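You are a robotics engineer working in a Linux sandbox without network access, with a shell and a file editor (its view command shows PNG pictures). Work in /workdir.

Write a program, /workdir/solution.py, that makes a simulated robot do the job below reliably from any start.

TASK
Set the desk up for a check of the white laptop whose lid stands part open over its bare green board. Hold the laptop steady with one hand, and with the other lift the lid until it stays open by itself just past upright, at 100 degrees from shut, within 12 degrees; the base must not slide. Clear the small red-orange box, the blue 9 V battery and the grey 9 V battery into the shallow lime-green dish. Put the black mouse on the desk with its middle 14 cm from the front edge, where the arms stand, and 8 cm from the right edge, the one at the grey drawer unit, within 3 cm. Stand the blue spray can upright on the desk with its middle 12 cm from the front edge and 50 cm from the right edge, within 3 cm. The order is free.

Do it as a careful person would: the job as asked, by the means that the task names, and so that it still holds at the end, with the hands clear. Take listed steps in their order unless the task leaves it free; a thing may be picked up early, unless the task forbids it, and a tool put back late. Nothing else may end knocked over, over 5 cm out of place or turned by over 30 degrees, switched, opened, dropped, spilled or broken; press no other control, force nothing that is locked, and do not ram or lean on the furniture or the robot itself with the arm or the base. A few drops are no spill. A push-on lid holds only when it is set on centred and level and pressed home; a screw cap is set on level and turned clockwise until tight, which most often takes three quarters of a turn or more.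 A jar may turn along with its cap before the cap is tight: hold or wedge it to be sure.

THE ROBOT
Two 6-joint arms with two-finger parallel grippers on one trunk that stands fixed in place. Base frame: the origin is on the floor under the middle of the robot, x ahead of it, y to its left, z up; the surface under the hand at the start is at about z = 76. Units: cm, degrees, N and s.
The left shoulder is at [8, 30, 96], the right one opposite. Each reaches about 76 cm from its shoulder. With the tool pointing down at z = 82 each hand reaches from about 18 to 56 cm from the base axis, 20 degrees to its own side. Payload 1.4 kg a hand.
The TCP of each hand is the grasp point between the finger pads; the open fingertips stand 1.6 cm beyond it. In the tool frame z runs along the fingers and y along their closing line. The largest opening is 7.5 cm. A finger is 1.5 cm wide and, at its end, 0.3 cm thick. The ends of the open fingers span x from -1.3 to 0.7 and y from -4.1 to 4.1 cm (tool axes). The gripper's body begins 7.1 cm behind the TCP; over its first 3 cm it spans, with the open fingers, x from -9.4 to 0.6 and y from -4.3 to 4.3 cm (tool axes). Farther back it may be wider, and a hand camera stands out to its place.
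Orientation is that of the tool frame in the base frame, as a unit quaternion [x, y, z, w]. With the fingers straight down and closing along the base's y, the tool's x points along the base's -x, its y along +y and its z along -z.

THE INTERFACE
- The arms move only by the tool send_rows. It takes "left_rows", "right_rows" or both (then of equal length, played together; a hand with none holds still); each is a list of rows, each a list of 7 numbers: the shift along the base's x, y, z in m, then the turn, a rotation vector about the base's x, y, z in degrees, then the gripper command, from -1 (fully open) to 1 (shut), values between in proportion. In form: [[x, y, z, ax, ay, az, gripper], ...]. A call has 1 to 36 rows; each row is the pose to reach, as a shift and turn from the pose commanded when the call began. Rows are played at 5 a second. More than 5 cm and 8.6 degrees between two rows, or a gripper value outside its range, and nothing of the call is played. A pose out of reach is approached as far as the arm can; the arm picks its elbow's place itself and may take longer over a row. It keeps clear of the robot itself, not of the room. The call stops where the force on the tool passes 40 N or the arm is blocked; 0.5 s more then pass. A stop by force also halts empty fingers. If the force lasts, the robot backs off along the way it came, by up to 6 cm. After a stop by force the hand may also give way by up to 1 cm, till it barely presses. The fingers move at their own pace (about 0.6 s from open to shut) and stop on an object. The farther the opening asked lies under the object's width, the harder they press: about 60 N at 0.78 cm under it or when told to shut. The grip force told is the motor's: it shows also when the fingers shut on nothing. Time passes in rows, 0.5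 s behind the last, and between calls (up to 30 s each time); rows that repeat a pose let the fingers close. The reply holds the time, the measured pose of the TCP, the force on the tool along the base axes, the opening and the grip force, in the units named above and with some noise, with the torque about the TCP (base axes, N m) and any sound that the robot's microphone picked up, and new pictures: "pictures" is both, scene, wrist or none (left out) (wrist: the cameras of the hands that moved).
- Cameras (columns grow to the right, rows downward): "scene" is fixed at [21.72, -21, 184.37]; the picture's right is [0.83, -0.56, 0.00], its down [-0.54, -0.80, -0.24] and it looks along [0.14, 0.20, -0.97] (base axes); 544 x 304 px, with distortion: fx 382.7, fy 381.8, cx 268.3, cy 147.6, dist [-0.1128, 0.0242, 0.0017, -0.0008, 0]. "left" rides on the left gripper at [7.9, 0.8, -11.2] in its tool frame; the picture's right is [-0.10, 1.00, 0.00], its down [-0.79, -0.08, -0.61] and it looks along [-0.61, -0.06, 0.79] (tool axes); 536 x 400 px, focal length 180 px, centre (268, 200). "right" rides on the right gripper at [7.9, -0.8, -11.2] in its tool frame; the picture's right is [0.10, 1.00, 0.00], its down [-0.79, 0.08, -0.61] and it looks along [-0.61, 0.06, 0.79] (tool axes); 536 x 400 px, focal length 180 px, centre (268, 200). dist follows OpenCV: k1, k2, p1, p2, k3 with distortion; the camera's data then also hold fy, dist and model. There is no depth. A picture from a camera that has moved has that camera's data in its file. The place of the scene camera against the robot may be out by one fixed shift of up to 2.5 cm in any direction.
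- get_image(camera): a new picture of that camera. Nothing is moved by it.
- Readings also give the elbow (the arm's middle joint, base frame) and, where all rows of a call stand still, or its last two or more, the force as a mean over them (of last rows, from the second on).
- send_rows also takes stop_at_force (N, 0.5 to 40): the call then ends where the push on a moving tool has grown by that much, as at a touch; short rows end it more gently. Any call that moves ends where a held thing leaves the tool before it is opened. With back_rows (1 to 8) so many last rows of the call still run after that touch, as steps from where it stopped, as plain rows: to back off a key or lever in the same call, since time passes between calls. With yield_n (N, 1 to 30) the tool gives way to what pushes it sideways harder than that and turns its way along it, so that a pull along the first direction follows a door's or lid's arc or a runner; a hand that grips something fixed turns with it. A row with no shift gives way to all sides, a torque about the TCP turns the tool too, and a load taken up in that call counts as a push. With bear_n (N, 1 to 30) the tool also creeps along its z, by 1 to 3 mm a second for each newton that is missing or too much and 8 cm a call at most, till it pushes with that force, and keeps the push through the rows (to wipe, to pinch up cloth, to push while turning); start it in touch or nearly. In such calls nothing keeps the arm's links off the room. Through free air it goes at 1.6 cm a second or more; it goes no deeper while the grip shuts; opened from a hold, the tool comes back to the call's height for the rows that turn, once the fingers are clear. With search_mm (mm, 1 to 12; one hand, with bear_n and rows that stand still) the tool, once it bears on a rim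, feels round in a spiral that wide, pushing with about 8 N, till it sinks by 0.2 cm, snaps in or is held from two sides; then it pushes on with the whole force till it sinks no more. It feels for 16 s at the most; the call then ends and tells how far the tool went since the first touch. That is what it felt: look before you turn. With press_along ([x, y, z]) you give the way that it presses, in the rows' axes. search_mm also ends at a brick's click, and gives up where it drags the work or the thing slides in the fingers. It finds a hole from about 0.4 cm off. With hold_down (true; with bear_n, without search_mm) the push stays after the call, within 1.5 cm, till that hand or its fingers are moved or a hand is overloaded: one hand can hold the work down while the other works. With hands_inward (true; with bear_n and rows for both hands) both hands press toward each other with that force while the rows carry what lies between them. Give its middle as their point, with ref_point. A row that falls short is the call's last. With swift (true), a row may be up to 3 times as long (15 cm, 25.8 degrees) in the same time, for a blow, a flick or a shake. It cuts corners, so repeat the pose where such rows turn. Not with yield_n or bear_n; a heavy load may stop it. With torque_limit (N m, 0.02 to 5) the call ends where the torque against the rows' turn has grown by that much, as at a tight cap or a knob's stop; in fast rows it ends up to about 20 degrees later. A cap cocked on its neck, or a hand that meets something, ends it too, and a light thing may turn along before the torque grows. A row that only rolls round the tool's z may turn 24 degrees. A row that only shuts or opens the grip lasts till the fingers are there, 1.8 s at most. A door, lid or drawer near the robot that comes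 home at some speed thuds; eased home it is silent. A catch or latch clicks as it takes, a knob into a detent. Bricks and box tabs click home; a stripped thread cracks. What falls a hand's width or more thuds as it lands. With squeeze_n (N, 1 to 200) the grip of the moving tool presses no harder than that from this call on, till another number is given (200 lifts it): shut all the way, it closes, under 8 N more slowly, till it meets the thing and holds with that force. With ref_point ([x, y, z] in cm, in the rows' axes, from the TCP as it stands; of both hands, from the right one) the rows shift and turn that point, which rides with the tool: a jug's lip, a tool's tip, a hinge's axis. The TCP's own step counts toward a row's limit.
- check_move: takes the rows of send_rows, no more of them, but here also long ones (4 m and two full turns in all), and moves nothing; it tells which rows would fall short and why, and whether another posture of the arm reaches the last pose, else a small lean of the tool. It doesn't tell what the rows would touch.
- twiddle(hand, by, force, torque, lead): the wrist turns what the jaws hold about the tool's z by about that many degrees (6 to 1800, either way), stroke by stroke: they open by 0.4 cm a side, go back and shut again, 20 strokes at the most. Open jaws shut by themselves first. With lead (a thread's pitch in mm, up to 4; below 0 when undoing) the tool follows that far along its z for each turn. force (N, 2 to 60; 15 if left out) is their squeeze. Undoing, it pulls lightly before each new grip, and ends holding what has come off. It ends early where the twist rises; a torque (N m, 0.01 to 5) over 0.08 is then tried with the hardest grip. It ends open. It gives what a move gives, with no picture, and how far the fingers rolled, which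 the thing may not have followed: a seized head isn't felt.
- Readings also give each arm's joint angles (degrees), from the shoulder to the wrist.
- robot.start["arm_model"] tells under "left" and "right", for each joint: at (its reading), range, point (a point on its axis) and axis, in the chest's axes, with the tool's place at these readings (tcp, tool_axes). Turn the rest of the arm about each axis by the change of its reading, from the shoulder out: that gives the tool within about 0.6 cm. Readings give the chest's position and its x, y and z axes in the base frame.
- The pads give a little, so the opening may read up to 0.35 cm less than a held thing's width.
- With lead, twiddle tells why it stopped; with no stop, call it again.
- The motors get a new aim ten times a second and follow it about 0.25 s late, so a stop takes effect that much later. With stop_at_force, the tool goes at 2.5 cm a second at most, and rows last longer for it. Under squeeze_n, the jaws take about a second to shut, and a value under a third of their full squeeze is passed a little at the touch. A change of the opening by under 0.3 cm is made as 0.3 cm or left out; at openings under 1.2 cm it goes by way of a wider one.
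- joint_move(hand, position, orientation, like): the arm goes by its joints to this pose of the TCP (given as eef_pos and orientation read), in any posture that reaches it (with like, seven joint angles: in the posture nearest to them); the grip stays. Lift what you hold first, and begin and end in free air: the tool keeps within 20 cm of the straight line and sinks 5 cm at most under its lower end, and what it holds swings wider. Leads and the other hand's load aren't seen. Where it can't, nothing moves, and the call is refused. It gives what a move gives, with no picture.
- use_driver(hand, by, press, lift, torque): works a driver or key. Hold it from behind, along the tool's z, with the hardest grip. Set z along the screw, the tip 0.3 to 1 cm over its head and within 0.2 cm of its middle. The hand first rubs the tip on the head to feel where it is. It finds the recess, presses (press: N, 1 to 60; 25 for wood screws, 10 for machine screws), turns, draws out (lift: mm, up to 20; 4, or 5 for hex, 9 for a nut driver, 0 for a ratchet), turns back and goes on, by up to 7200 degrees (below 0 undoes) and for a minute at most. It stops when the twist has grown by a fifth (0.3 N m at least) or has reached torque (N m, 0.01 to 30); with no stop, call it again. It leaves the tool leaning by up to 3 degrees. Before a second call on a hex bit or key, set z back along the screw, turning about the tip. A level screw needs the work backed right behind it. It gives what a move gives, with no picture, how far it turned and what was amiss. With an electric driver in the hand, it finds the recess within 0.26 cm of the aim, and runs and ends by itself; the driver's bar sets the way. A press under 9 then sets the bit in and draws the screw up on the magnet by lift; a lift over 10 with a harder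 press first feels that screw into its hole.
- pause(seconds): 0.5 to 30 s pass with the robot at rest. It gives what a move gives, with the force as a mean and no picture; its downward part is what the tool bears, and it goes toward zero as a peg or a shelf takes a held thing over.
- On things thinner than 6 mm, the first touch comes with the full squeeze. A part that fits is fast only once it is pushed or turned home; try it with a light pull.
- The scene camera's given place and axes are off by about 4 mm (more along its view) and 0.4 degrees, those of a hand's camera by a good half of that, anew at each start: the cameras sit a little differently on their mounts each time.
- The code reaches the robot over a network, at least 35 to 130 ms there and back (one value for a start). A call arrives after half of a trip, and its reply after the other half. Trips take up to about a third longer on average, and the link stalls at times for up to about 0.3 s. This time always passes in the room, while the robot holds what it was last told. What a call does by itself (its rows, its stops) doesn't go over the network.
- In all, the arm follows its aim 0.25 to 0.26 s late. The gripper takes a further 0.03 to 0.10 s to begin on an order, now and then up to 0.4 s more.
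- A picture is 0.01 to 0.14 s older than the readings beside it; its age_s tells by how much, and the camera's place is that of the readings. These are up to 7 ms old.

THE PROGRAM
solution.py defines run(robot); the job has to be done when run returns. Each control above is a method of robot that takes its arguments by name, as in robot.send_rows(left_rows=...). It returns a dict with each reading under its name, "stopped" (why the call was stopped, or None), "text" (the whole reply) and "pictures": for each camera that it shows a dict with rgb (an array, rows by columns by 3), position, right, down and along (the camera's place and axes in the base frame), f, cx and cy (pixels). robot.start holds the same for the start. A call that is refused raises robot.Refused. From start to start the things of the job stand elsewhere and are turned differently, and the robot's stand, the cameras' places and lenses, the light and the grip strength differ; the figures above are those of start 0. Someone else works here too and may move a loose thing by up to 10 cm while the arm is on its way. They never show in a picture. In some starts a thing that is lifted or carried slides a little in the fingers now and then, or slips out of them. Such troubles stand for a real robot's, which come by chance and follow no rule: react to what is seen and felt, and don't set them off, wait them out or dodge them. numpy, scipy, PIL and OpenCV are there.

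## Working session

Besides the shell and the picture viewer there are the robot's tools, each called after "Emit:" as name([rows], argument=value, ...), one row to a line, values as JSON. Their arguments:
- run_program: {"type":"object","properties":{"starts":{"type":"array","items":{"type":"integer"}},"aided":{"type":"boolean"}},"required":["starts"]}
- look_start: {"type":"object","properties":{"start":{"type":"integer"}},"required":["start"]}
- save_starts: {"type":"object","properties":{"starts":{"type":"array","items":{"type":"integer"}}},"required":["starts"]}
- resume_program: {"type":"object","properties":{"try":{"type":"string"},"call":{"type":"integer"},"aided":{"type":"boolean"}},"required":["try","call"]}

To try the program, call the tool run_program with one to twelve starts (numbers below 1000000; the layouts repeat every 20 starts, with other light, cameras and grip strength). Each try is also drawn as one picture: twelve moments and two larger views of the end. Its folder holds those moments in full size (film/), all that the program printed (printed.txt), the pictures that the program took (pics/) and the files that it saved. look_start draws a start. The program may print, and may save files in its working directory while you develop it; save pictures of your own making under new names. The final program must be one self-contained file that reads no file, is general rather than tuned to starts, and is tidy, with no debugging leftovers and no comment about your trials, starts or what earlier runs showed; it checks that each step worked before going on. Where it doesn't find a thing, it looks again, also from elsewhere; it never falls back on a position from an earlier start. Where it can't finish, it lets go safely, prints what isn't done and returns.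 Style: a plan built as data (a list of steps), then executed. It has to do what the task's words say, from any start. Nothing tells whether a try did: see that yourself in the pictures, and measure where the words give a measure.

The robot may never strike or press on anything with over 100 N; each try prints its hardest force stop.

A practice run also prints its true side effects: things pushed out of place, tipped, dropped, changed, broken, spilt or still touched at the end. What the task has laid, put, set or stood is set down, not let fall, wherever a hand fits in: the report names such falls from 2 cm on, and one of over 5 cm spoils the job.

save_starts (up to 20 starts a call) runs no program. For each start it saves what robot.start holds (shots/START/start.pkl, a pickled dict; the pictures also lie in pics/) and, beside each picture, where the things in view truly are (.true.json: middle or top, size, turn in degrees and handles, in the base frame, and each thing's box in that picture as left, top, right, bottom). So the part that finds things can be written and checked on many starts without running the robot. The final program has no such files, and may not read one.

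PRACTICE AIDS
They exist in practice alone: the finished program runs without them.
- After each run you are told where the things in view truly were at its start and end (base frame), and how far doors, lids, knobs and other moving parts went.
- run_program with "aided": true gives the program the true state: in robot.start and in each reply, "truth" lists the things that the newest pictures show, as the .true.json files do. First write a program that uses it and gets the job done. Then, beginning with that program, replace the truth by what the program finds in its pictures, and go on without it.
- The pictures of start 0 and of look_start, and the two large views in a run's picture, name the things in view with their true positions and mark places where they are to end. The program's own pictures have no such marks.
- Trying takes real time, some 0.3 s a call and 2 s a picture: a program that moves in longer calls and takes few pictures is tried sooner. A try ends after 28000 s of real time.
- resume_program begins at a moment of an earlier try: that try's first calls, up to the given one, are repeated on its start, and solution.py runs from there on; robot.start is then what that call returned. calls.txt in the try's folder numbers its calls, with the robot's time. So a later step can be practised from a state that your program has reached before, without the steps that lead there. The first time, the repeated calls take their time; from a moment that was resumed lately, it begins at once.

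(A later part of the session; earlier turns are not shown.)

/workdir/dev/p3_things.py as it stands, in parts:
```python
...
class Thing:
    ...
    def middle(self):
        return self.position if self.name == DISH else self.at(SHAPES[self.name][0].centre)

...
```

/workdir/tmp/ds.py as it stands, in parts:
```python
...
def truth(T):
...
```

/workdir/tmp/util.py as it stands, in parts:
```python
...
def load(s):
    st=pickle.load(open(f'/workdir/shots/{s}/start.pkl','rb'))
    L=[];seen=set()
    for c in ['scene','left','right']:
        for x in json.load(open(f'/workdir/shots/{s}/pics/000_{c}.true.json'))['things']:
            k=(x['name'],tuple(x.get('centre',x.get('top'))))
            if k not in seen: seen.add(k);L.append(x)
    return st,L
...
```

```bash
cd /workdir && cat dev/spy.py dev/x_lid.py dev/x_data.py tmp/ds.py tmp/t4.py tmp/t7.py
```

```text
import pickle
np.set_printoptions(precision=2,suppress=True,linewidth=200)
class Spy:
    def __init__(s,robot): s.r=robot; s.start=robot.start; s.Refused=robot.Refused; s.log=[('start',{},robot.start)]; s.truth={}; s.note(robot.start)
    def note(s,r):
        for x in r.get('truth',[]): s.truth[x['name']]=x
    def __getattr__(s,n):
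        def f(**kw):
            r=getattr(s.r,n)(**kw); s.log.append((n,kw,r)); s.note(r); return r
        return f
def run(robot):
    robot=Spy(robot); D=Drive(robot); L,R=D.arms['left'],D.arms['right']
    def say(t,a):
        r=robot.log[-1][2]
        print(t,a.side,a.pose(),'F',a.force,'w',a.opening,r.get('stopped'),robot.truth['laptop lid']['now'],robot.truth['opened laptop']['centre'],robot.truth['opened laptop']['yaw'],robot.truth['laptop lid']['pivot'])
    try:
        t=robot.truth['opened laptop']; lap=Thing(LAPTOP,np.array(t['centre'])-[0,0,.9],turn('Z',t['yaw']+90),55)
        L.wrist_error=np.array([1.7,0,2.]); L.shift_error=np.array([0,0,-.4]); R.wrist_error=np.array([-3,0,3.]); R.shift_error=np.array([-.5,-.3,0])
        D.move(L,[np.array([36,32,97,-10,10,0.]),np.array([34,27,101,-50,8,0.])]); say('park',L)
        D.move(R,[np.array([34,-30,97,10,10,0.]),np.array([31,-26,101,45,8,0.])]); say('park',R)
        p=lap.at([-7.8,5,1.4]); az=np.degrees(np.arctan2(p[1]-30,p[0]-6))
        A=turn('ZYZ',az,-28,90)@FINGERS_DOWN
        tipA=lambda q: tool_pose(q-A@[-.2,0,1.6],A)
        D.set_jaws(L,0,squeeze_n=20)
        h=tipA(p+[-5,2,14])
        D.move(L,[np.r_[36,20,101,h[3:]],h]); say('hover',L); robot.get_image(camera='left')
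        D.move(L,[tipA(p+[-1,0,4]),tipA(p+[0,0,2])],within=.4); say('near',L); robot.get_image(camera='left')
        D.follow(L,[tipA(p+[0,0,-.3])],step=.4); say('touch',L); robot.get_image(camera='left')
        J=L.joints(); lead=L.linkage.wind_up(J,np.array([-.2,0,1.6]),np.array([0,0,-22.])); print('lead',lead)
        for k in range(4):
            D.lean(L,J,[lead*f for f in np.r_[np.linspace(k/4,(k+1)/4,3),[(k+1)/4]*2]]); say('press %d'%k,L); print(robot.log[-1][2].get('left_mean force'))
        robot.get_image(camera='left'); say('',L)
        D.set_jaws(R,0,squeeze_n=20)
        T=(-.9,0,1.5)
        tip=lambda q,y,pt,t=(0,0,1.6): np.r_[q-tool_axes([0,0,0,y,pt,0])@t,y,pt,0]
        def on(a,off=0): return lap.at(HINGE+turn('Y',a)@[-16.3,-6,-off])
        D.move(R,[np.array([34,-28,98,10,40,0.])]); robot.get_image(camera='right')
        D.move(R,[tip(on(55,2.5)+[-3,0,0],15,80,T),tip(on(55,2.5),15,80,T)],within=.4); say('ready',R); robot.get_image(camera='right')
        a0=48
        for a in(56,60,70,85,95,100):
            D.follow(R,[tip(on(b),15,80,T) for b in np.linspace(a0,a,5)[1:]],step=.7); r=robot.log[-1][2]; robot.get_image(camera='right'); say('push %d'%a,R); print(tip(on(a),15,80,T)); say('',L); a0=a
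        robot.get_image(camera='scene')
        D.move(R,[tip(on(100,5),15,80,T)]); robot.get_image(camera='right'); say('back',R)
        D.lean(L,J,[lead*f for f in np.r_[np.linspace(1,0,9),0]]); robot.get_image(camera='left');say('released',L)
        D.send(L,np.array([[0,0,.5],[0,0,1],[0,0,2],[0,0,3]]),np.zeros((4,3))); robot.get_image(camera='left'); say('up',L)
        robot.pause(seconds=20); robot.get_image(camera='scene'); say('up',L)
    finally:
        pickle.dump(robot.log,open('log.pkl','wb'))
def run(robot):
    robot=Spy(robot); D=Drive(robot); L,R=D.arms['left'],D.arms['right']
    try:
        for a in (L,R):
            p=a.pose(); D.move(a,[np.r_[min(p[0],36),p[1],100,0,10,0] if 0 else shifted(p,[0,0,5]),np.r_[min(p[0],34),p[1],100,0,10,0]])
        for x,y,z,yaw,pitch in ((31,35,100,58,30),(33,22,100,25,15),(38,19,98,85,10)):
            D.move(L,[np.array([x,y,z,-yaw,pitch,0.])]); D.move(R,[np.array([x,-y,z,yaw,pitch,0.])])
            for c in('scene','left','right'): robot.get_image(camera=c)
    finally:
        pickle.dump(robot.log,open('log.pkl','wb'))
import sys; sys.path.insert(0,'/workdir/tmp')
from util import *
import time
exec(''.join(open(f).read() for f in sorted(glob.glob('/workdir/dev/p[1-5]*.py'))))
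def truth(T):
    out={}; cells=[]
    for x in T:
        n=x['name']
        if 'centre' not in x or 'yaw' not in x: continue
        c=x['centre']; m={'small orange box':BOX,'wireless mouse':MOUSE,'green parts dish':DISH,'contact cleaner can':CAN,'opened laptop':LAPTOP}.get(n)
        if m: out[m]=resting(m,c[0],c[1],turn('Z',x['yaw']+{LAPTOP:90,CAN:180}.get(m,0)))
        if n=='9 V battery': cells.append(x)
    lap=out[LAPTOP]; lap.lid=55
    for x in cells:
        m=BLUE_CELL if x['centre'][1]>lap.position[1]+14 else GREY_CELL
        out[m]=resting(m,*x['centre'][:2],turn('Z',x['yaw']))
    return out,Desk(lap.position-[36.2,19.7,0],0.)
def sets():
    "yield (tag, start, reading, {cam:picture}, truth list)"
    for f in sorted(glob.glob('/workdir/runs/006_start*/log.pkl')):
        L=pickle.load(open(f,'rb')); s=int(f.split('start')[1].split('/')[0]); k=0; pics={}
        for n,kw,r in L:
            if n=='send_rows': last=r
            if n=='get_image':
                pics.update(r['pictures'])
                if len(pics)==3: yield f'{s}.{k}',L[0][2],last,pics,load(s)[1]; k+=1; pics={}
def starts(r=range(40)):
    for s in r:
        st,T=load(s); yield f'{s}.s',st,st,st['pictures'],T
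from ds import *
from mont import mont
for s in (1,3,6,21,23,30):
    st,_=load(s); a=Arm('left',st); v=View(st['pictures']['left']); print(s,(v.position-a.read_position)@a.read_axes,v.axes[:,2]@a.read_axes,v.focal,v.centre,list(st['pictures']['left']))
D={};crops={n:[] for n in(BLUE_CELL,GREY_CELL,CAN,MOUSE)}
ALL=[]
for tag,st,rd,pics,T in list(sets())+list(starts(range(40))):
    A={s:Arm(s,st) for s in('left','right')}
    for a in A.values(): a.read(rd)
    V={c:View(p) for c,p in pics.items()}
    th,desk=truth(T)
    if tag[-1] in '0s':
        # scene shift from box and dish centroids
        v=V['scene']; rgb=pics['scene']['rgb'].astype(float)+8; sh=[]
        E={DISH:ramp(v.greenness,.25,.45),BOX:ramp(np.log(rgb[...,0]/rgb[...,1]),.6,.9)}
        best=[]
        for dx,dy in product(np.arange(-3.5,3.6,.2),repeat=2):
            best.append((sum(v.sample(E[n],P+[dx,dy,0]).mean() for n,P in((BOX,th[BOX].balls()[:,:3]),(DISH,th[DISH].at([[x,y,1.5] for x in(-7.3,-3,3,7.3) for y in(-5.3,-2,2,5.3)])))),dx,dy))
        best=np.array(best); sh=-best[best[:,0]>best[:,0].max()-.03,1:].mean(0)
    V['scene'].position[:2]+=sh
    if tag[-1] in '0s': ref=V['scene'].grain(.3)[0]
    for s,a in A.items():
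        c=align(V[s],ref,a.read_position,np.array([2,2,1,5,5,5.])); V[s]=V[s].moved(c,a.read_position)
        a.calibrate(a.read_position+c[:3],Rotation.from_rotvec(c[3:],degrees=True).as_matrix()@a.read_axes)
    for c,v in V.items():
        v.hide(np.vstack([a.balls() for a in A.values()]),TRUNK)
        ALL.append((tag,c,pics[c],v.position,v.axes,v.hidden,sh))
pickle.dump(ALL,open('all.pkl','wb'))
ims=[]
for tag,c,p,pos,ax,hid,sh in ALL[18:24]:
    v=View(p); v.position,v.axes=pos,ax; th,desk=truth(load(int(tag.split('.')[0]))[1]); im=p['rgb'].copy()
    cs=cv2.findContours(np.uint8(hid),cv2.RETR_LIST,cv2.CHAIN_APPROX_NONE)[0]; cv2.drawContours(im,cs,-1,(255,255,0))
    for t in th.values():
        for so in t.solids(): cv2.polylines(im,[cv2.convexHull(np.int32(v.project(so.vertices())*4))],True,(0,255,255),1,shift=2)
    ims.append(im[...,::-1])
mont(ims,3,'a.png')
from ds import *
from mont import mont
ALL=pickle.load(open('all.pkl','rb')); G={}
for tag,c,p,pos,ax,hid,sh in ALL:
    v=View(p); v.position,v.axes,v.hidden=pos,ax,hid; v.rgb=p['rgb']; G.setdefault(tag,[]).append(v)
sel=sys.argv[1:] or list(G)
for tag in sel:
    V=G[tag]; th,desk0=truth(load(int(tag.split('.')[0]))[1]); t0=time.time()
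    for v in V: v.judge_colours()
    desk=find_desk(V)
    for v in V: v.plain=v.outline([desk.top().vertices()])&~v.outline([z.vertices() for z in desk.furniture()],1)
    F={}; o=f'{tag:5s} desk {(desk.corner-desk0.corner)[:2].round(1)} {desk.yaw}'
    for n in COLOURS:
        f=Finder(n,V,desk,list(F.values())); t=f.search()
        if len(sys.argv)==2: print(n,th[n].middle,*f.log,sep='\n   ')
        if t is None: o+=f' | {n[:4]} NONE'; continue
        if n==LAPTOP: t.lid=lid_angle(t,V)
        if n==CAN: t=with_straw(t,V)
        F[n]=t; e=(t.middle-th[n].middle)[:2]; a,b=f.rate(t)
        o+=f' | {n[:4]} {np.linalg.norm(e):.1f} {wrap(t.yaw-th[n].yaw,360 if n==CAN else 180):3.0f}'+(f' {t.lid:.0f}' if n==LAPTOP else '')+('' if t.upright else ' LY')+f' {a*10:.0f}/{b*100:.0f}'
    print(o,f'{time.time()-t0:.0f}s',flush=True)
```

View /workdir/start0/pics/000_scene.png

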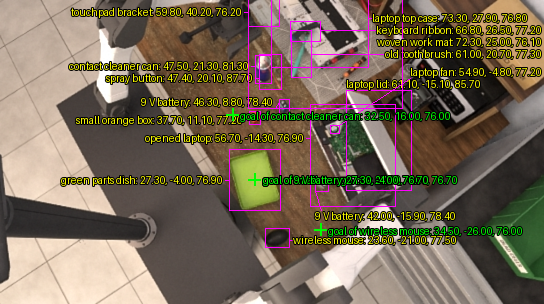

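```bash
cd /workdir && cat tmp/util.py tmp/mont.py tmp/zoom.py; cat > tmp/tab2.py <<'E'
from ds import *
for s in range(20):
    st,T=load(s); th,desk=truth(T)
    print(s,desk.corner[:2].round(1),' '.join(f"{n[:4]}({t.middle[0]:.0f},{t.middle[1]:.0f},{t.yaw:.0f})" for n,t in th.items()))
st,T=load(0)
for x in T: print(x['name'],x.get('centre'),x.get('size'),x.get('yaw'))
E
cd tmp && python3 tab2.py
```

```text
import json,pickle,numpy as np,cv2,glob,os
from scipy.spatial.transform import Rotation as Rot
np.set_printoptions(precision=2,suppress=True,linewidth=200)
def load(s):
    st=pickle.load(open(f'/workdir/shots/{s}/start.pkl','rb'))
    L=[];seen=set()
    for c in ['scene','left','right']:
        for x in json.load(open(f'/workdir/shots/{s}/pics/000_{c}.true.json'))['things']:
            k=(x['name'],tuple(x.get('centre',x.get('top'))))
            if k not in seen: seen.add(k);L.append(x)
    return st,L
def proj(p,P):
    P=np.asarray(P,float); d=P-np.asarray(p['position'])
    z=d@np.asarray(p['along']); x=d@np.asarray(p['right'])/z; y=d@np.asarray(p['down'])/z
    if 'dist' in p:
        k1,k2,p1,p2,k3=p['dist']; r=x*x+y*y; g=1+r*(k1+r*(k2+r*k3))
        x,y=x*g+2*p1*x*y+p2*(r+2*x*x), y*g+p1*(r+2*y*y)+2*p2*x*y
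    return np.stack([p['f']*x+p['cx'],p.get('fy',p['f'])*y+p['cy']],-1)
def ortho(p,z,xr=(0,90),yr=(-50,50),res=0.15):
    xs=np.arange(xr[1],xr[0],-res); ys=np.arange(yr[1],yr[0],-res)
    X,Y=np.meshgrid(xs,ys,indexing='ij')
    uv=proj(p,np.stack([X,Y,np.full_like(X,z)],-1)).astype(np.float32)
    return cv2.remap(p['rgb'],uv[...,0],uv[...,1],cv2.INTER_CUBIC)
def save(f,rgb): cv2.imwrite(f,rgb[...,::-1])
import cv2,sys,numpy as np
def mont(files,cols,out,scale=1):
    ims=[cv2.imread(f) if isinstance(f,str) else f for f in files]
    h=max(i.shape[0] for i in ims); w=max(i.shape[1] for i in ims)
    rows=(len(ims)+cols-1)//cols
    M=np.zeros((rows*h,cols*w,3),np.uint8)
    for k,i in enumerate(ims):
        M[k//cols*h:k//cols*h+i.shape[0],k%cols*w:k%cols*w+i.shape[1]]=i
    if scale!=1: M=cv2.resize(M,None,fx=scale,fy=scale,interpolation=cv2.INTER_CUBIC if scale>1 else cv2.INTER_AREA)
    cv2.imwrite(out,M)
if __name__=='__main__':
    mont(sys.argv[4:],int(sys.argv[2]),sys.argv[1],float(sys.argv[3]))
import cv2,numpy as np,sys
def zoom(f,x0,y0,x1,y1,s,gam=0.6,grid=20):
    im=cv2.imread(f) if isinstance(f,str) else f
    c=im[y0:y1,x0:x1]
    c=(255*(c/255.)**gam).astype(np.uint8)
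    c=cv2.resize(c,None,fx=s,fy=s,interpolation=cv2.INTER_CUBIC)
    if grid:
      for x in range((x0+grid-1)//grid*grid,x1,grid):
        X=int((x-x0+.5)*s); cv2.line(c,(X,0),(X,8),(0,255,255)); cv2.putText(c,str(x),(X-10,20),0,.35,(0,255,255))
        for y in range((y0+grid-1)//grid*grid,y1,grid): cv2.circle(c,(X,int((y-y0+.5)*s)),1,(0,255,255),-1)
      for y in range((y0+grid-1)//grid*grid,y1,grid):
        Y=int((y-y0+.5)*s); cv2.putText(c,str(y),(0,Y+4),0,.35,(0,255,255))
    return c
0 [ 20.5 -34. ] lapt(57,-14,-10) mous(24,-21,-104) red-(38,11,172) dish(27,-4,72) spra(48,21,-117) blue(46,9,-92) grey(42,-16,-77)
1 [ 25.5 -29. ] lapt(62,-9,-10) mous(30,-19,-171) red-(37,14,-135) dish(35,1,-104) spra(53,28,150) blue(59,17,99) grey(47,-4,-114)
2 [ 25.5 -29. ] lapt(62,-9,-10) mous(31,-16,-48) red-(40,29,-51) dish(35,4,-79) spra(53,23,75) blue(44,23,178) grey(38,-14,98)
3 [ 15.5 -34. ] lapt(52,-14,-10) mous(19,-12,-73) red-(35,14,-50) dish(22,3,-168) spra(42,22,-58) blue(34,4,165) grey(30,-7,13)
4 [ 20.5 -34. ] lapt(57,-14,-10) mous(23,-21,-127) red-(30,9,-32) dish(34,-6,8) spra(48,22,172) blue(47,9,44) grey(40,-19,97)
5 [ 15.5 -34. ] lapt(52,-14,-10) mous(25,-18,167) red-(33,-0,42) dish(21,-4,-68) spra(43,17,76) blue(35,21,-161) grey(33,-18,149)
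6 [ 25.5 -29. ] lapt(62,-9,-10) mous(28,-10,-7) red-(46,26,-177) dish(34,6,-119) spra(53,28,-6) blue(54,11,9) grey(41,-10,-101)
7 [ 15.5 -34. ] lapt(52,-14,-10) mous(23,-21,-169) red-(35,19,-12) dish(28,-6,-164) spra(45,16,25) blue(34,6,111) grey(36,-22,-5)
8 [ 25.5 -29. ] lapt(62,-9,-10) mous(30,-17,-47) red-(43,9,-128) dish(31,4,174) spra(54,27,86) blue(45,16,5) grey(35,-6,110)
9 [ 20.5 -34. ] lapt(57,-14,-10) mous(29,-17,-90) red-(43,14,102) dish(28,-6,7) spra(49,24,74) blue(46,4,-22) grey(38,-20,-69)
10 [ 20.5 -34. ] lapt(57,-14,-10) mous(26,-23,148) red-(30,10,-124) dish(30,-3,51) spra(48,21,-161) blue(42,16,65) grey(40,-18,27)
11 [ 20.5 -29. ] lapt(57,-9,-10) mous(23,-20,-145) red-(44,17,-162) dish(34,0,76) spra(48,26,169) blue(36,12,-83) grey(36,-11,43)
12 [ 20.5 -29. ] lapt(57,-9,-10) mous(36,-14,94) red-(40,13,-107) dish(36,-0,5) spra(48,25,144) blue(53,16,153) grey(29,-21,-89)
13 [ 20.5 -34. ] lapt(57,-14,-10) mous(24,-18,168) red-(31,16,-104) dish(33,2,125) spra(47,22,18) blue(46,15,-55) grey(38,-12,56)
14 [ 15.5 -29. ] lapt(52,-9,-10) mous(22,-10,-68) red-(33,22,-37) dish(26,5,-22) spra(43,22,-159) blue(39,27,106) grey(29,-14,98)
15 [ 20.5 -34. ] lapt(57,-14,-10) mous(24,-10,9) red-(42,12,53) dish(31,1,178) spra(49,18,-117) blue(50,5,39) grey(42,-16,-32)
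16 [ 20.5 -34. ] lapt(57,-14,-10) mous(25,-26,57) red-(37,21,45) dish(34,-4,142) spra(48,22,-158) blue(44,10,158) grey(42,-25,83)
17 [ 20.5 -29. ] lapt(57,-9,-10) mous(36,-14,-39) red-(37,21,-37) dish(25,1,84) spra(49,24,174) blue(51,13,-59) grey(42,-11,-86)
18 [ 20.5 -34. ] lapt(57,-14,-10) mous(29,-16,133) red-(28,11,34) dish(34,-4,-9) spra(47,22,-35) blue(44,15,-42) grey(25,-23,-60)
19 [ 20.5 -29. ] lapt(57,-9,-10) mous(24,-21,-135) red-(43,29,160) dish(27,5,171) spra(49,26,169) blue(46,14,91) grey(27,-7,-172)
opened laptop [56.7, -14.3, 76.9] [27.9, 18.6, 1.8] -100.0
laptop lid [61.1, -15.1, 85.7] None None
wireless mouse [23.6, -21.0, 77.5] [4.6, 7.0, 3.0] -104.0
bare desk edge None [132.0, 24.0] -90.0
small orange box [37.7, 11.1, 77.2] [2.4, 3.0, 2.4] 172.0
green parts dish [27.3, -4.0, 76.9] [15.0, 11.0, 1.8] 72.0
9 V battery [46.3, 8.8, 78.4] [2.6, 1.8, 4.8] -92.0
9 V battery [42.0, -15.9, 78.4] [2.6, 1.8, 4.8] -77.0
contact cleaner can [47.5, 21.3, 81.3] [4.6, 4.6, 10.6] 63.0
spray button [47.4, 20.1, 87.7] None None
touchpad bracket [59.8, 40.2, 76.2] [12.2, 5.7, 0.2] -94.0
old toothbrush [61.0, 20.7, 77.3] [16.4, 1.6, 1.5] 37.0
keyboard ribbon [66.8, 26.5, 77.2] None None
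laptop fan [54.9, -4.8, 77.2] None None
woven work mat [72.3, 25.0, 76.1] [45.0, 31.1, 0.1] -92.0
laptop top case [73.3, 27.9, 76.8] [28.7, 18.7, 1.4] -93.0
```

```bash
cd /workdir/tmp && cat > tab3.py <<'E'
from ds import *
import collections
D=collections.defaultdict(list)
for s in range(20):
    st,T=load(s); th,desk=truth(T)
    for x in T:
        if 'centre' in x: D[x['name']].append(np.r_[np.array(x['centre'])-desk.corner,x.get('yaw') or 0,x.get('size') or [0,0,0]])
for n,v in D.items():
    v=np.array(v); print(f'{n:24s}',len(v),v.mean(0),v.std(0)[:4])
E
python3 tab3.py; cat /workdir/runs/005_start0/printed.txt | cut -c1-220 | head -50
```

```text
opened laptop            20 [  36.2   19.7    0.9 -100.    27.9   18.6    1.8] [0. 0. 0. 0.]
laptop lid               20 [40.6 18.9  9.7  0.   0.   0.   0. ] [0. 0. 0. 0.]
wireless mouse           20 [  5.97  14.59   1.5  -22.35   4.6    7.     3.  ] [  3.93   4.27   0.   110.91]
small orange box         20 [ 16.82  47.61   1.2  -27.4    2.4    3.     2.4 ] [ 4.7   6.18  0.   99.29]
green parts dish         20 [ 9.69 31.53  0.9  18.   15.   11.    1.8 ] [  3.09   2.79   0.   107.89]
9 V battery              40 [20.11 31.    2.4  16.95  2.6   1.8   4.8 ] [ 6.53 14.83  0.   94.12]
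contact cleaner can      20 [27.66 54.46  5.3  -9.95  4.6   4.6  10.6 ] [ 0.78  2.2   0.   91.69]
spray button             20 [27.38 54.49 11.7   0.    0.    0.    0.  ] [0.98 2.3  0.   0.  ]
touchpad bracket         20 [ 39.3  74.2   0.2 -94.   12.2   5.7   0.2] [0. 0. 0. 0.]
old toothbrush           20 [40.5 54.7  1.3 37.  16.4  1.6  1.5] [0. 0. 0. 0.]
keyboard ribbon          20 [46.3 60.5  1.2  0.   0.   0.   0. ] [0. 0. 0. 0.]
laptop fan               20 [34.4 29.2  1.2  0.   0.   0.   0. ] [0. 0. 0. 0.]
woven work mat           19 [ 51.8  59.    0.1 -92.   45.   31.1   0.1] [0. 0. 0. 0.]
laptop top case          19 [ 52.8  61.9   0.8 -93.   28.7  18.7   1.4] [0. 0. 0. 0.]
top grey unit drawer     1 [ 48.9 -30.    9.4   0.    0.    0.    0. ] [0. 0. 0. 0.]
dead cell bin            1 [ 55.5 -20.   24.2 -90.   15.   23.5  12.5] [0. 0. 0. 0.]
red precision screwdriver 1 [48.6 46.9  0.9 86.   1.5  1.5 15.6] [0. 0. 0. 0.]
park left [ 33.97  27.03 100.53 -49.47   7.26  -0.6 ] F [-2.1 -0.1 -4.2] w 7.5 None 55.0 [56.7, -14.3, 76.9] -100.0 [68.4, -2.2, 78.2]
park right [ 31.   -26.14 100.62  44.25   7.27   0.07] F [ 0.2  0.3 -0.9] w 7.5 None 55.0 [56.7, -14.3, 76.9] -100.0 [68.4, -2.2, 78.2]
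hover left [ 44.06  -5.38  93.22  48.81   0.3  -28.26] F [-4.4  4.4 -1.3] w 0.0 None 55.0 [56.7, -14.3, 76.9] -100.0 [68.4, -2.2, 78.2]
near left [ 49.09  -8.03  80.85  49.6    0.23 -27.41] F [-4.8  3.8  0.3] w 0.0 None 55.0 [56.7, -14.3, 76.9] -100.0 [68.4, -2.2, 78.2]
touch left [ 49.67  -7.84  79.06  49.06  -0.01 -28.69] F [-1.4  0.3  2.9] w 0.0 None 55.0 [56.7, -14.3, 76.9] -100.0 [68.4, -2.2, 78.2]
lead [ 0.    8.88  5.52 15.66  5.39 -2.68]
press 0 left [ 49.58  -7.76  78.86  48.81   0.04 -28.44] F [-4.3  2.8  7.6] w 0.0 None 55.0 [56.7, -14.3, 76.9] -100.0 [68.4, -2.2, 78.2]
[-3.15, 1.59, 7.99]
press 1 left [ 49.37  -7.66  78.62  48.69  -0.05 -27.85] F [-1.8  0.8 12.9] w 0.0 None 54.9 [56.7, -14.3, 76.9] -100.0 [68.4, -2.2, 78.2]
[-2.7, 1.46, 12.55]
press 2 left [ 49.78  -8.28  79.32  48.51  -0.65 -29.77] F [ 1.8 -1.8  1.9] w 0.0 stopped in row 4 (left hand): the arm was blocked (hand on something outside); the commanded pose is now the measured one 54.9 [56.7, -14.
[-2.38, 1.19, 18.39]
press 3 left [ 48.86  -7.22  78.98  48.57   0.09 -27.88] F [ 4.3 -4.5  1.9] w 0.0 None 54.8 [56.6, -14.2, 76.9] -100.0 [68.3, -2.1, 78.2]
[5.13, -4.22, 1.7]
 left [ 48.86  -7.22  78.98  48.57   0.09 -27.88] F [ 4.3 -4.5  1.9] w 0.0 None 54.8 [56.6, -14.2, 76.9] -100.0 [68.3, -2.1, 78.2]
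ready right [ 51.95 -20.39  89.66  13.64  80.74   1.05] F [-3.5 -0.2  1.9] w 0.0 None 54.6 [56.6, -14.2, 76.9] -100.0 [68.3, -2.1, 78.2]
push 56 right [ 54.01 -20.57  90.4   12.32  78.97   2.78] F [-5.8 -0.6  0.4] w 0.0 None 55.5 [56.6, -14.1, 76.9] -100.0 [68.3, -2.1, 78.2]
[ 54.36 -20.68  91.09  15.    80.     0.  ]
 left [ 48.8   -7.18  78.97  48.55   0.03 -27.73] F [ 3.  -3.4  2.4] w 0.0 None 55.5 [56.6, -14.1, 76.9] -100.0 [68.3, -2.1, 78.2]
push 60 right [ 54.7  -20.6   90.64  14.56  77.8    1.06] F [-4.7  1.8  0.2] w 0.0 None 57.5 [56.6, -14.1, 76.9] -100.0 [68.3, -2.1, 78.2]
[ 55.31 -20.85  91.69  15.    80.     0.  ]
 left [ 48.79  -7.17  78.97  48.55   0.03 -27.73] F [ 5.1 -3.7  2.2] w 0.0 None 57.5 [56.6, -14.1, 76.9] -100.0 [68.3, -2.1, 78.2]
push 70 right [ 57.8  -21.16  92.51  13.21  79.29   2.19] F [-6.8  1.  -1.6] w 0.0 None 70.4 [56.6, -14.1, 76.9] -100.0 [68.3, -2.0, 78.2]
[ 57.85 -21.3   92.89  15.    80.     0.  ]
 left [ 48.78  -7.16  78.97  48.57   0.08 -27.63] F [ 3.4 -3.1  2.5] w 0.0 None 70.4 [56.6, -14.1, 76.9] -100.0 [68.3, -2.0, 78.2]
push 85 right [ 62.36 -22.21  94.45  14.38  80.89   0.28] F [-4.8 -0.5  0.7] w 0.0 None 87.5 [56.6, -14.1, 76.9] -100.0 [68.3, -2.0, 78.2]
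[ 61.94 -22.02  93.81  15.    80.     0.  ]
 left [ 48.78  -7.16  78.97  48.57   0.08 -27.63] F [ 3.4 -3.9  1.9] w 0.0 None 87.5 [56.6, -14.1, 76.9] -100.0 [68.3, -2.0, 78.2]
push 95 right [ 64.9  -22.58  94.4   18.56  81.11  -3.84] F [-8.7  0.   0.6] w 0.0 None 96.2 [56.6, -14.1, 76.9] -100.0 [68.3, -2.0, 78.2]
[ 64.74 -22.51  93.81  15.    80.     0.  ]
 left [ 48.77  -7.15  78.97  48.57   0.08 -27.63] F [ 3.8 -3.4  3.3] w 0.0 None 96.2 [56.6, -14.1, 76.9] -100.0 [68.3, -2.0, 78.2]
push 100 right [ 66.24 -22.82  94.19  17.63  80.98  -2.74] F [-6.5  1.3  0.9] w 0.0 None 100.8 [56.6, -14.1, 76.9] -100.0 [68.3, -2.0, 78.2]
[ 66.12 -22.76  93.63  15.    80.     0.  ]
 left [ 48.76  -7.15  78.97  48.57   0.08 -27.63] F [ 3.5 -3.2  3.4] w 0.0 None 100.8 [56.6, -14.1, 76.9] -100.0 [68.3, -2.0, 78.2]
back right [ 61.89 -22.28  93.98  15.6   80.11  -1.08] F [ 3.3  0.8 -0.9] w 0.0 None 100.8 [56.6, -14.1, 76.9] -100.0 [68.3, -2.0, 78.2]
released left [ 56.59 -14.05  88.76  49.03  -1.77 -50.27] F [-3.8  2.6  0.7] w 0.0 None 100.8 [56.6, -14.1, 76.9] -100.0 [68.3, -2.1, 78.2]
up left [ 56.51 -13.99  89.59  48.86  -1.89 -48.92] F [-1.4  1.2 -2.4] w 0.0 None 100.8 [56.6, -14.1, 76.9] -100.0 [68.3, -2.1, 78.2]
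up left [ 56.51 -13.99  89.59  48.86  -1.89 -48.92] F [-1.4  1.2 -2.4] w 0.0 None 100.8 [56.6, -14.1, 76.9] -100.0 [68.3, -2.1, 78.2]
```

```bash
cd /workdir && for r in 002 003 004; do echo == $r; grep -c . runs/${r}_start0/calls.txt; grep -n -i "bear\|hold_down" runs/${r}_start0/calls.txt | head -5| cut -c1-200; done; sed -n 1,16p runs/004_start0/printed.txt | cut -c1-260
```

```text
== 002
21
== 003
36
== 004
44
park left [ 33.98  27.03 100.59 -49.38   7.53  -0.36] F [-3.6  0.  -4.5] w 7.5 None 55.0 [56.7, -14.3, 76.9]
park right [ 31.02 -26.14 100.61  44.25   7.27   0.07] F [-0.7  0.6 -0.5] w 7.5 None 55.0 [56.7, -14.3, 76.9]
hover left [ 47.98  -0.39  92.2  -50.21  25.96   0.52] F [-4.8  3.7 -1.5] w 0.0 None 55.0 [56.7, -14.3, 76.9]
near left [ 50.54  -2.26  81.91 -50.03  24.5   -0.04] F [-4.8  3.6  0.2] w 0.0 None 55.0 [56.7, -14.3, 76.9]
near1 left [ 50.92  -2.35  80.54 -49.92  25.41   0.21] F [-0.2 -0.8  1.7] w 0.0 None 55.0 [56.7, -14.3, 76.9]
down 0.5 left [ 50.85  -2.38  79.94 -50.01  25.2    0.14] F [-1.3  0.3  1.2] w 0.0 None 55.0 [56.7, -14.3, 76.9]
[-1.79, 1.21, 1.78]
down 1.0 left [ 50.9   -2.39  79.51 -49.93  25.16   0.23] F [-0.3 -0.2  2. ] w 0.0 None 55.0 [56.7, -14.3, 76.9]
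[-1.78, 0.8, 1.96]
down 1.5 left [ 50.95  -2.51  79.21 -50.09  25.42   0.25] F [ 2.  -1.8  4.2] w 0.0 None 55.0 [56.7, -14.3, 76.9]
[2.76, -1.6, 3.61]
down 2.0 left [ 50.99  -2.46  79.18 -49.92  25.41   0.21] F [ 3.3 -3.3  5.1] w 0.0 None 55.0 [56.7, -14.3, 76.9]
[3.43, -2.72, 5.4]
down 2.5 left [ 50.99  -2.46  79.15 -49.94  25.51   0.26] F [ 3.8 -3.5  6.5] w 0.0 None 54.9 [56.7, -14.3, 76.9]
[3.54, -2.66, 7.25]
down 3.0 left [ 50.95  -2.51  79.12 -50.06  25.47   0.14] F [ 3.3 -2.3  7.8] w 0.0 None 54.9 [56.7, -14.3, 76.9]
```

```bash
cd /workdir && python3 - <<'E'
import pickle,os
for r in ('002','003','004'):
    f=f'runs/{r}_start0/log.pkl'
    if not os.path.exists(f): print(r,'none'); continue
    L=pickle.load(open(f,'rb'))
    for n,kw,rep in L:
        k={a:b for a,b in kw.items() if 'rows' not in a and a!='camera'}
        if 'bear_n' in k: print(r,k,rep['text'][:420].replace('\n',' | '))
E
```

```text
Traceback (most recent call last):
  File "<stdin>", line 6, in <module>
ValueError: not enough values to unpack (expected 3, got 2)
```

```bash
cd /workdir && python3 - <<'E'
import pickle,os
for r in ('002','003','004'):
    f=f'runs/{r}_start0/log.pkl'
    if not os.path.exists(f): print(r,'none'); continue
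    L=pickle.load(open(f,'rb'))
    for e in L:
        rep=e[-1]
        t=rep.get('text','') if isinstance(rep,dict) else ''
        if (len(e)==3 and 'bear_n' in e[1]) or 'bear' in t[:300] or 'push' in t[:300]: print(r,e[0] if len(e)==2 else {a:b for a,b in e[1].items() if 'rows' not in a},t[:420].replace('\n',' | '))
E
cut -c1-200 runs/003_start0/printed.txt | head -24
```

```text
003 {'bear_n': 12, 'hold_down': True, 'press_along': [0, 0, -1]} clock: 26.4 | left_eef_pos: [50.4, -2.45, 79.53] | left_orientation: [0.251, 0.94, -0.063, 0.223] | left_wrist_force: [-7.3, 3.8, 5.6] | left_mean force: [1.17, -0.95, 3.42] | left_still pressing with: 12 | left_ft_torque: [0.01, -0.02, 0.08] | left_grip_width: 0.0 | left_finger_force: 0.0 | left_joint angles: [36.5, 56.6, 0.0, 64.6, 32.1, 92.6, 6.0] | left_elbow: [25.29, 15.69, 110.5] | right_eef_pos: [25.96, -40.04, 100.95] | right_orient
park left [ 29.8   41.91 100.88 -64.76  19.64  -0.23] F [-2.1 -2.8 -3. ] w 7.5 None 55.0 [56.7, -14.3, 76.9]
park right [ 25.88 -40.   100.87  64.56  19.56  -0.09] F [-1.6  2.7 -2.8] w 7.5 None 55.0 [56.7, -14.3, 76.9]
hover left [ 47.73  -0.39  92.14 -29.99  25.56  -0.33] F [-5.9  4.2 -2.6] w 0.0 None 55.0 [56.7, -14.3, 76.9]
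near left [ 50.02  -2.26  81.81 -30.02  24.77  -0.06] F [ 5.  -4.9 -1.7] w 0.0 None 55.0 [56.7, -14.3, 76.9]
touch left [ 50.    -2.26  81.49 -30.01  25.02  -0.11] F [-0.8 -0.6 -0.2] w 0.0 stopped in row 4 (left hand): the force on the tool changed by as much as was asked; the commanded pose now lies on the 
bear left [ 50.4   -2.45  79.53 -29.8   26.79  -0.42] F [-7.3  3.8  5.6] w 0.0 None 55.0 [56.7, -14.3, 76.9]
.2, -0.5]
right_mean force: [-0.05, 0.24, -0.14]
right_ft_torque: [-0.02, -0.02, 0.0]
right_grip_width: 7.5
right_finger_force: 0.1
right_joint angles: [-30.2, -9.7, 0.0, 105.6, 85.6, 70.6, -95.1]
right_elbow: [3.9, -28.8, 122.0]
left joints allow a turn about the tool's z of: [120.0, -110.0]
chest position: [-0.0, 0.01, 96.02]
chest axes: [[1.0, 0.0, 0.0001], [0.0, 1.0, 0.0], [-0.0001, 0.0, 1.0]]
ready right [ 50.21 -20.6   90.52   4.66  70.44   0.36] F [-0.6 -1.7 -1.9] w 0.0 None 54.7 [56.7, -14.3, 76.9]
push 60 right [ 54.76 -21.09  93.9    3.15  70.8    1.7 ] F [-6.5 -0.2 -1.1] w 0.0 None 54.9 [57.4, -14.5, 76.9]
 left [ 50.87  -2.95  79.5  -29.88  28.44  -0.58] F [-3.   1.5  8.4] w 0.0 None 54.9 [57.4, -14.5, 76.9]
push 70 right [ 57.21 -21.8   94.89   4.87  70.27  -0.34] F [-4.6 -0.4  0.6] w 0.0 None 54.9 [57.4, -14.5, 76.9]
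 left [ 50.87  -2.95  79.49 -29.88  28.44  -0.58] F [-3.4  2.2  8.7] w 0.0 None 54.9 [57.4, -14.5, 76.9]
push 85 right [ 61.44 -22.78  95.99   4.81  70.12   0.12] F [-4.5 -0.1 -0.4] w 0.0 None 54.8 [57.4, -14.5, 76.9]
 left [ 50.87  -2.96  79.49 -29.88  28.44  -0.58] F [-2.8  2.8  9.1] w 0.0 None 54.8 [57.4, -14.5, 76.9]
push 100 right [ 66.01 -23.37  95.82   5.77  69.69  -0.67] F [-5.8 -0.6 -0.3] w 0.0 None 54.8 [57.4, -14.5, 76.9]
```

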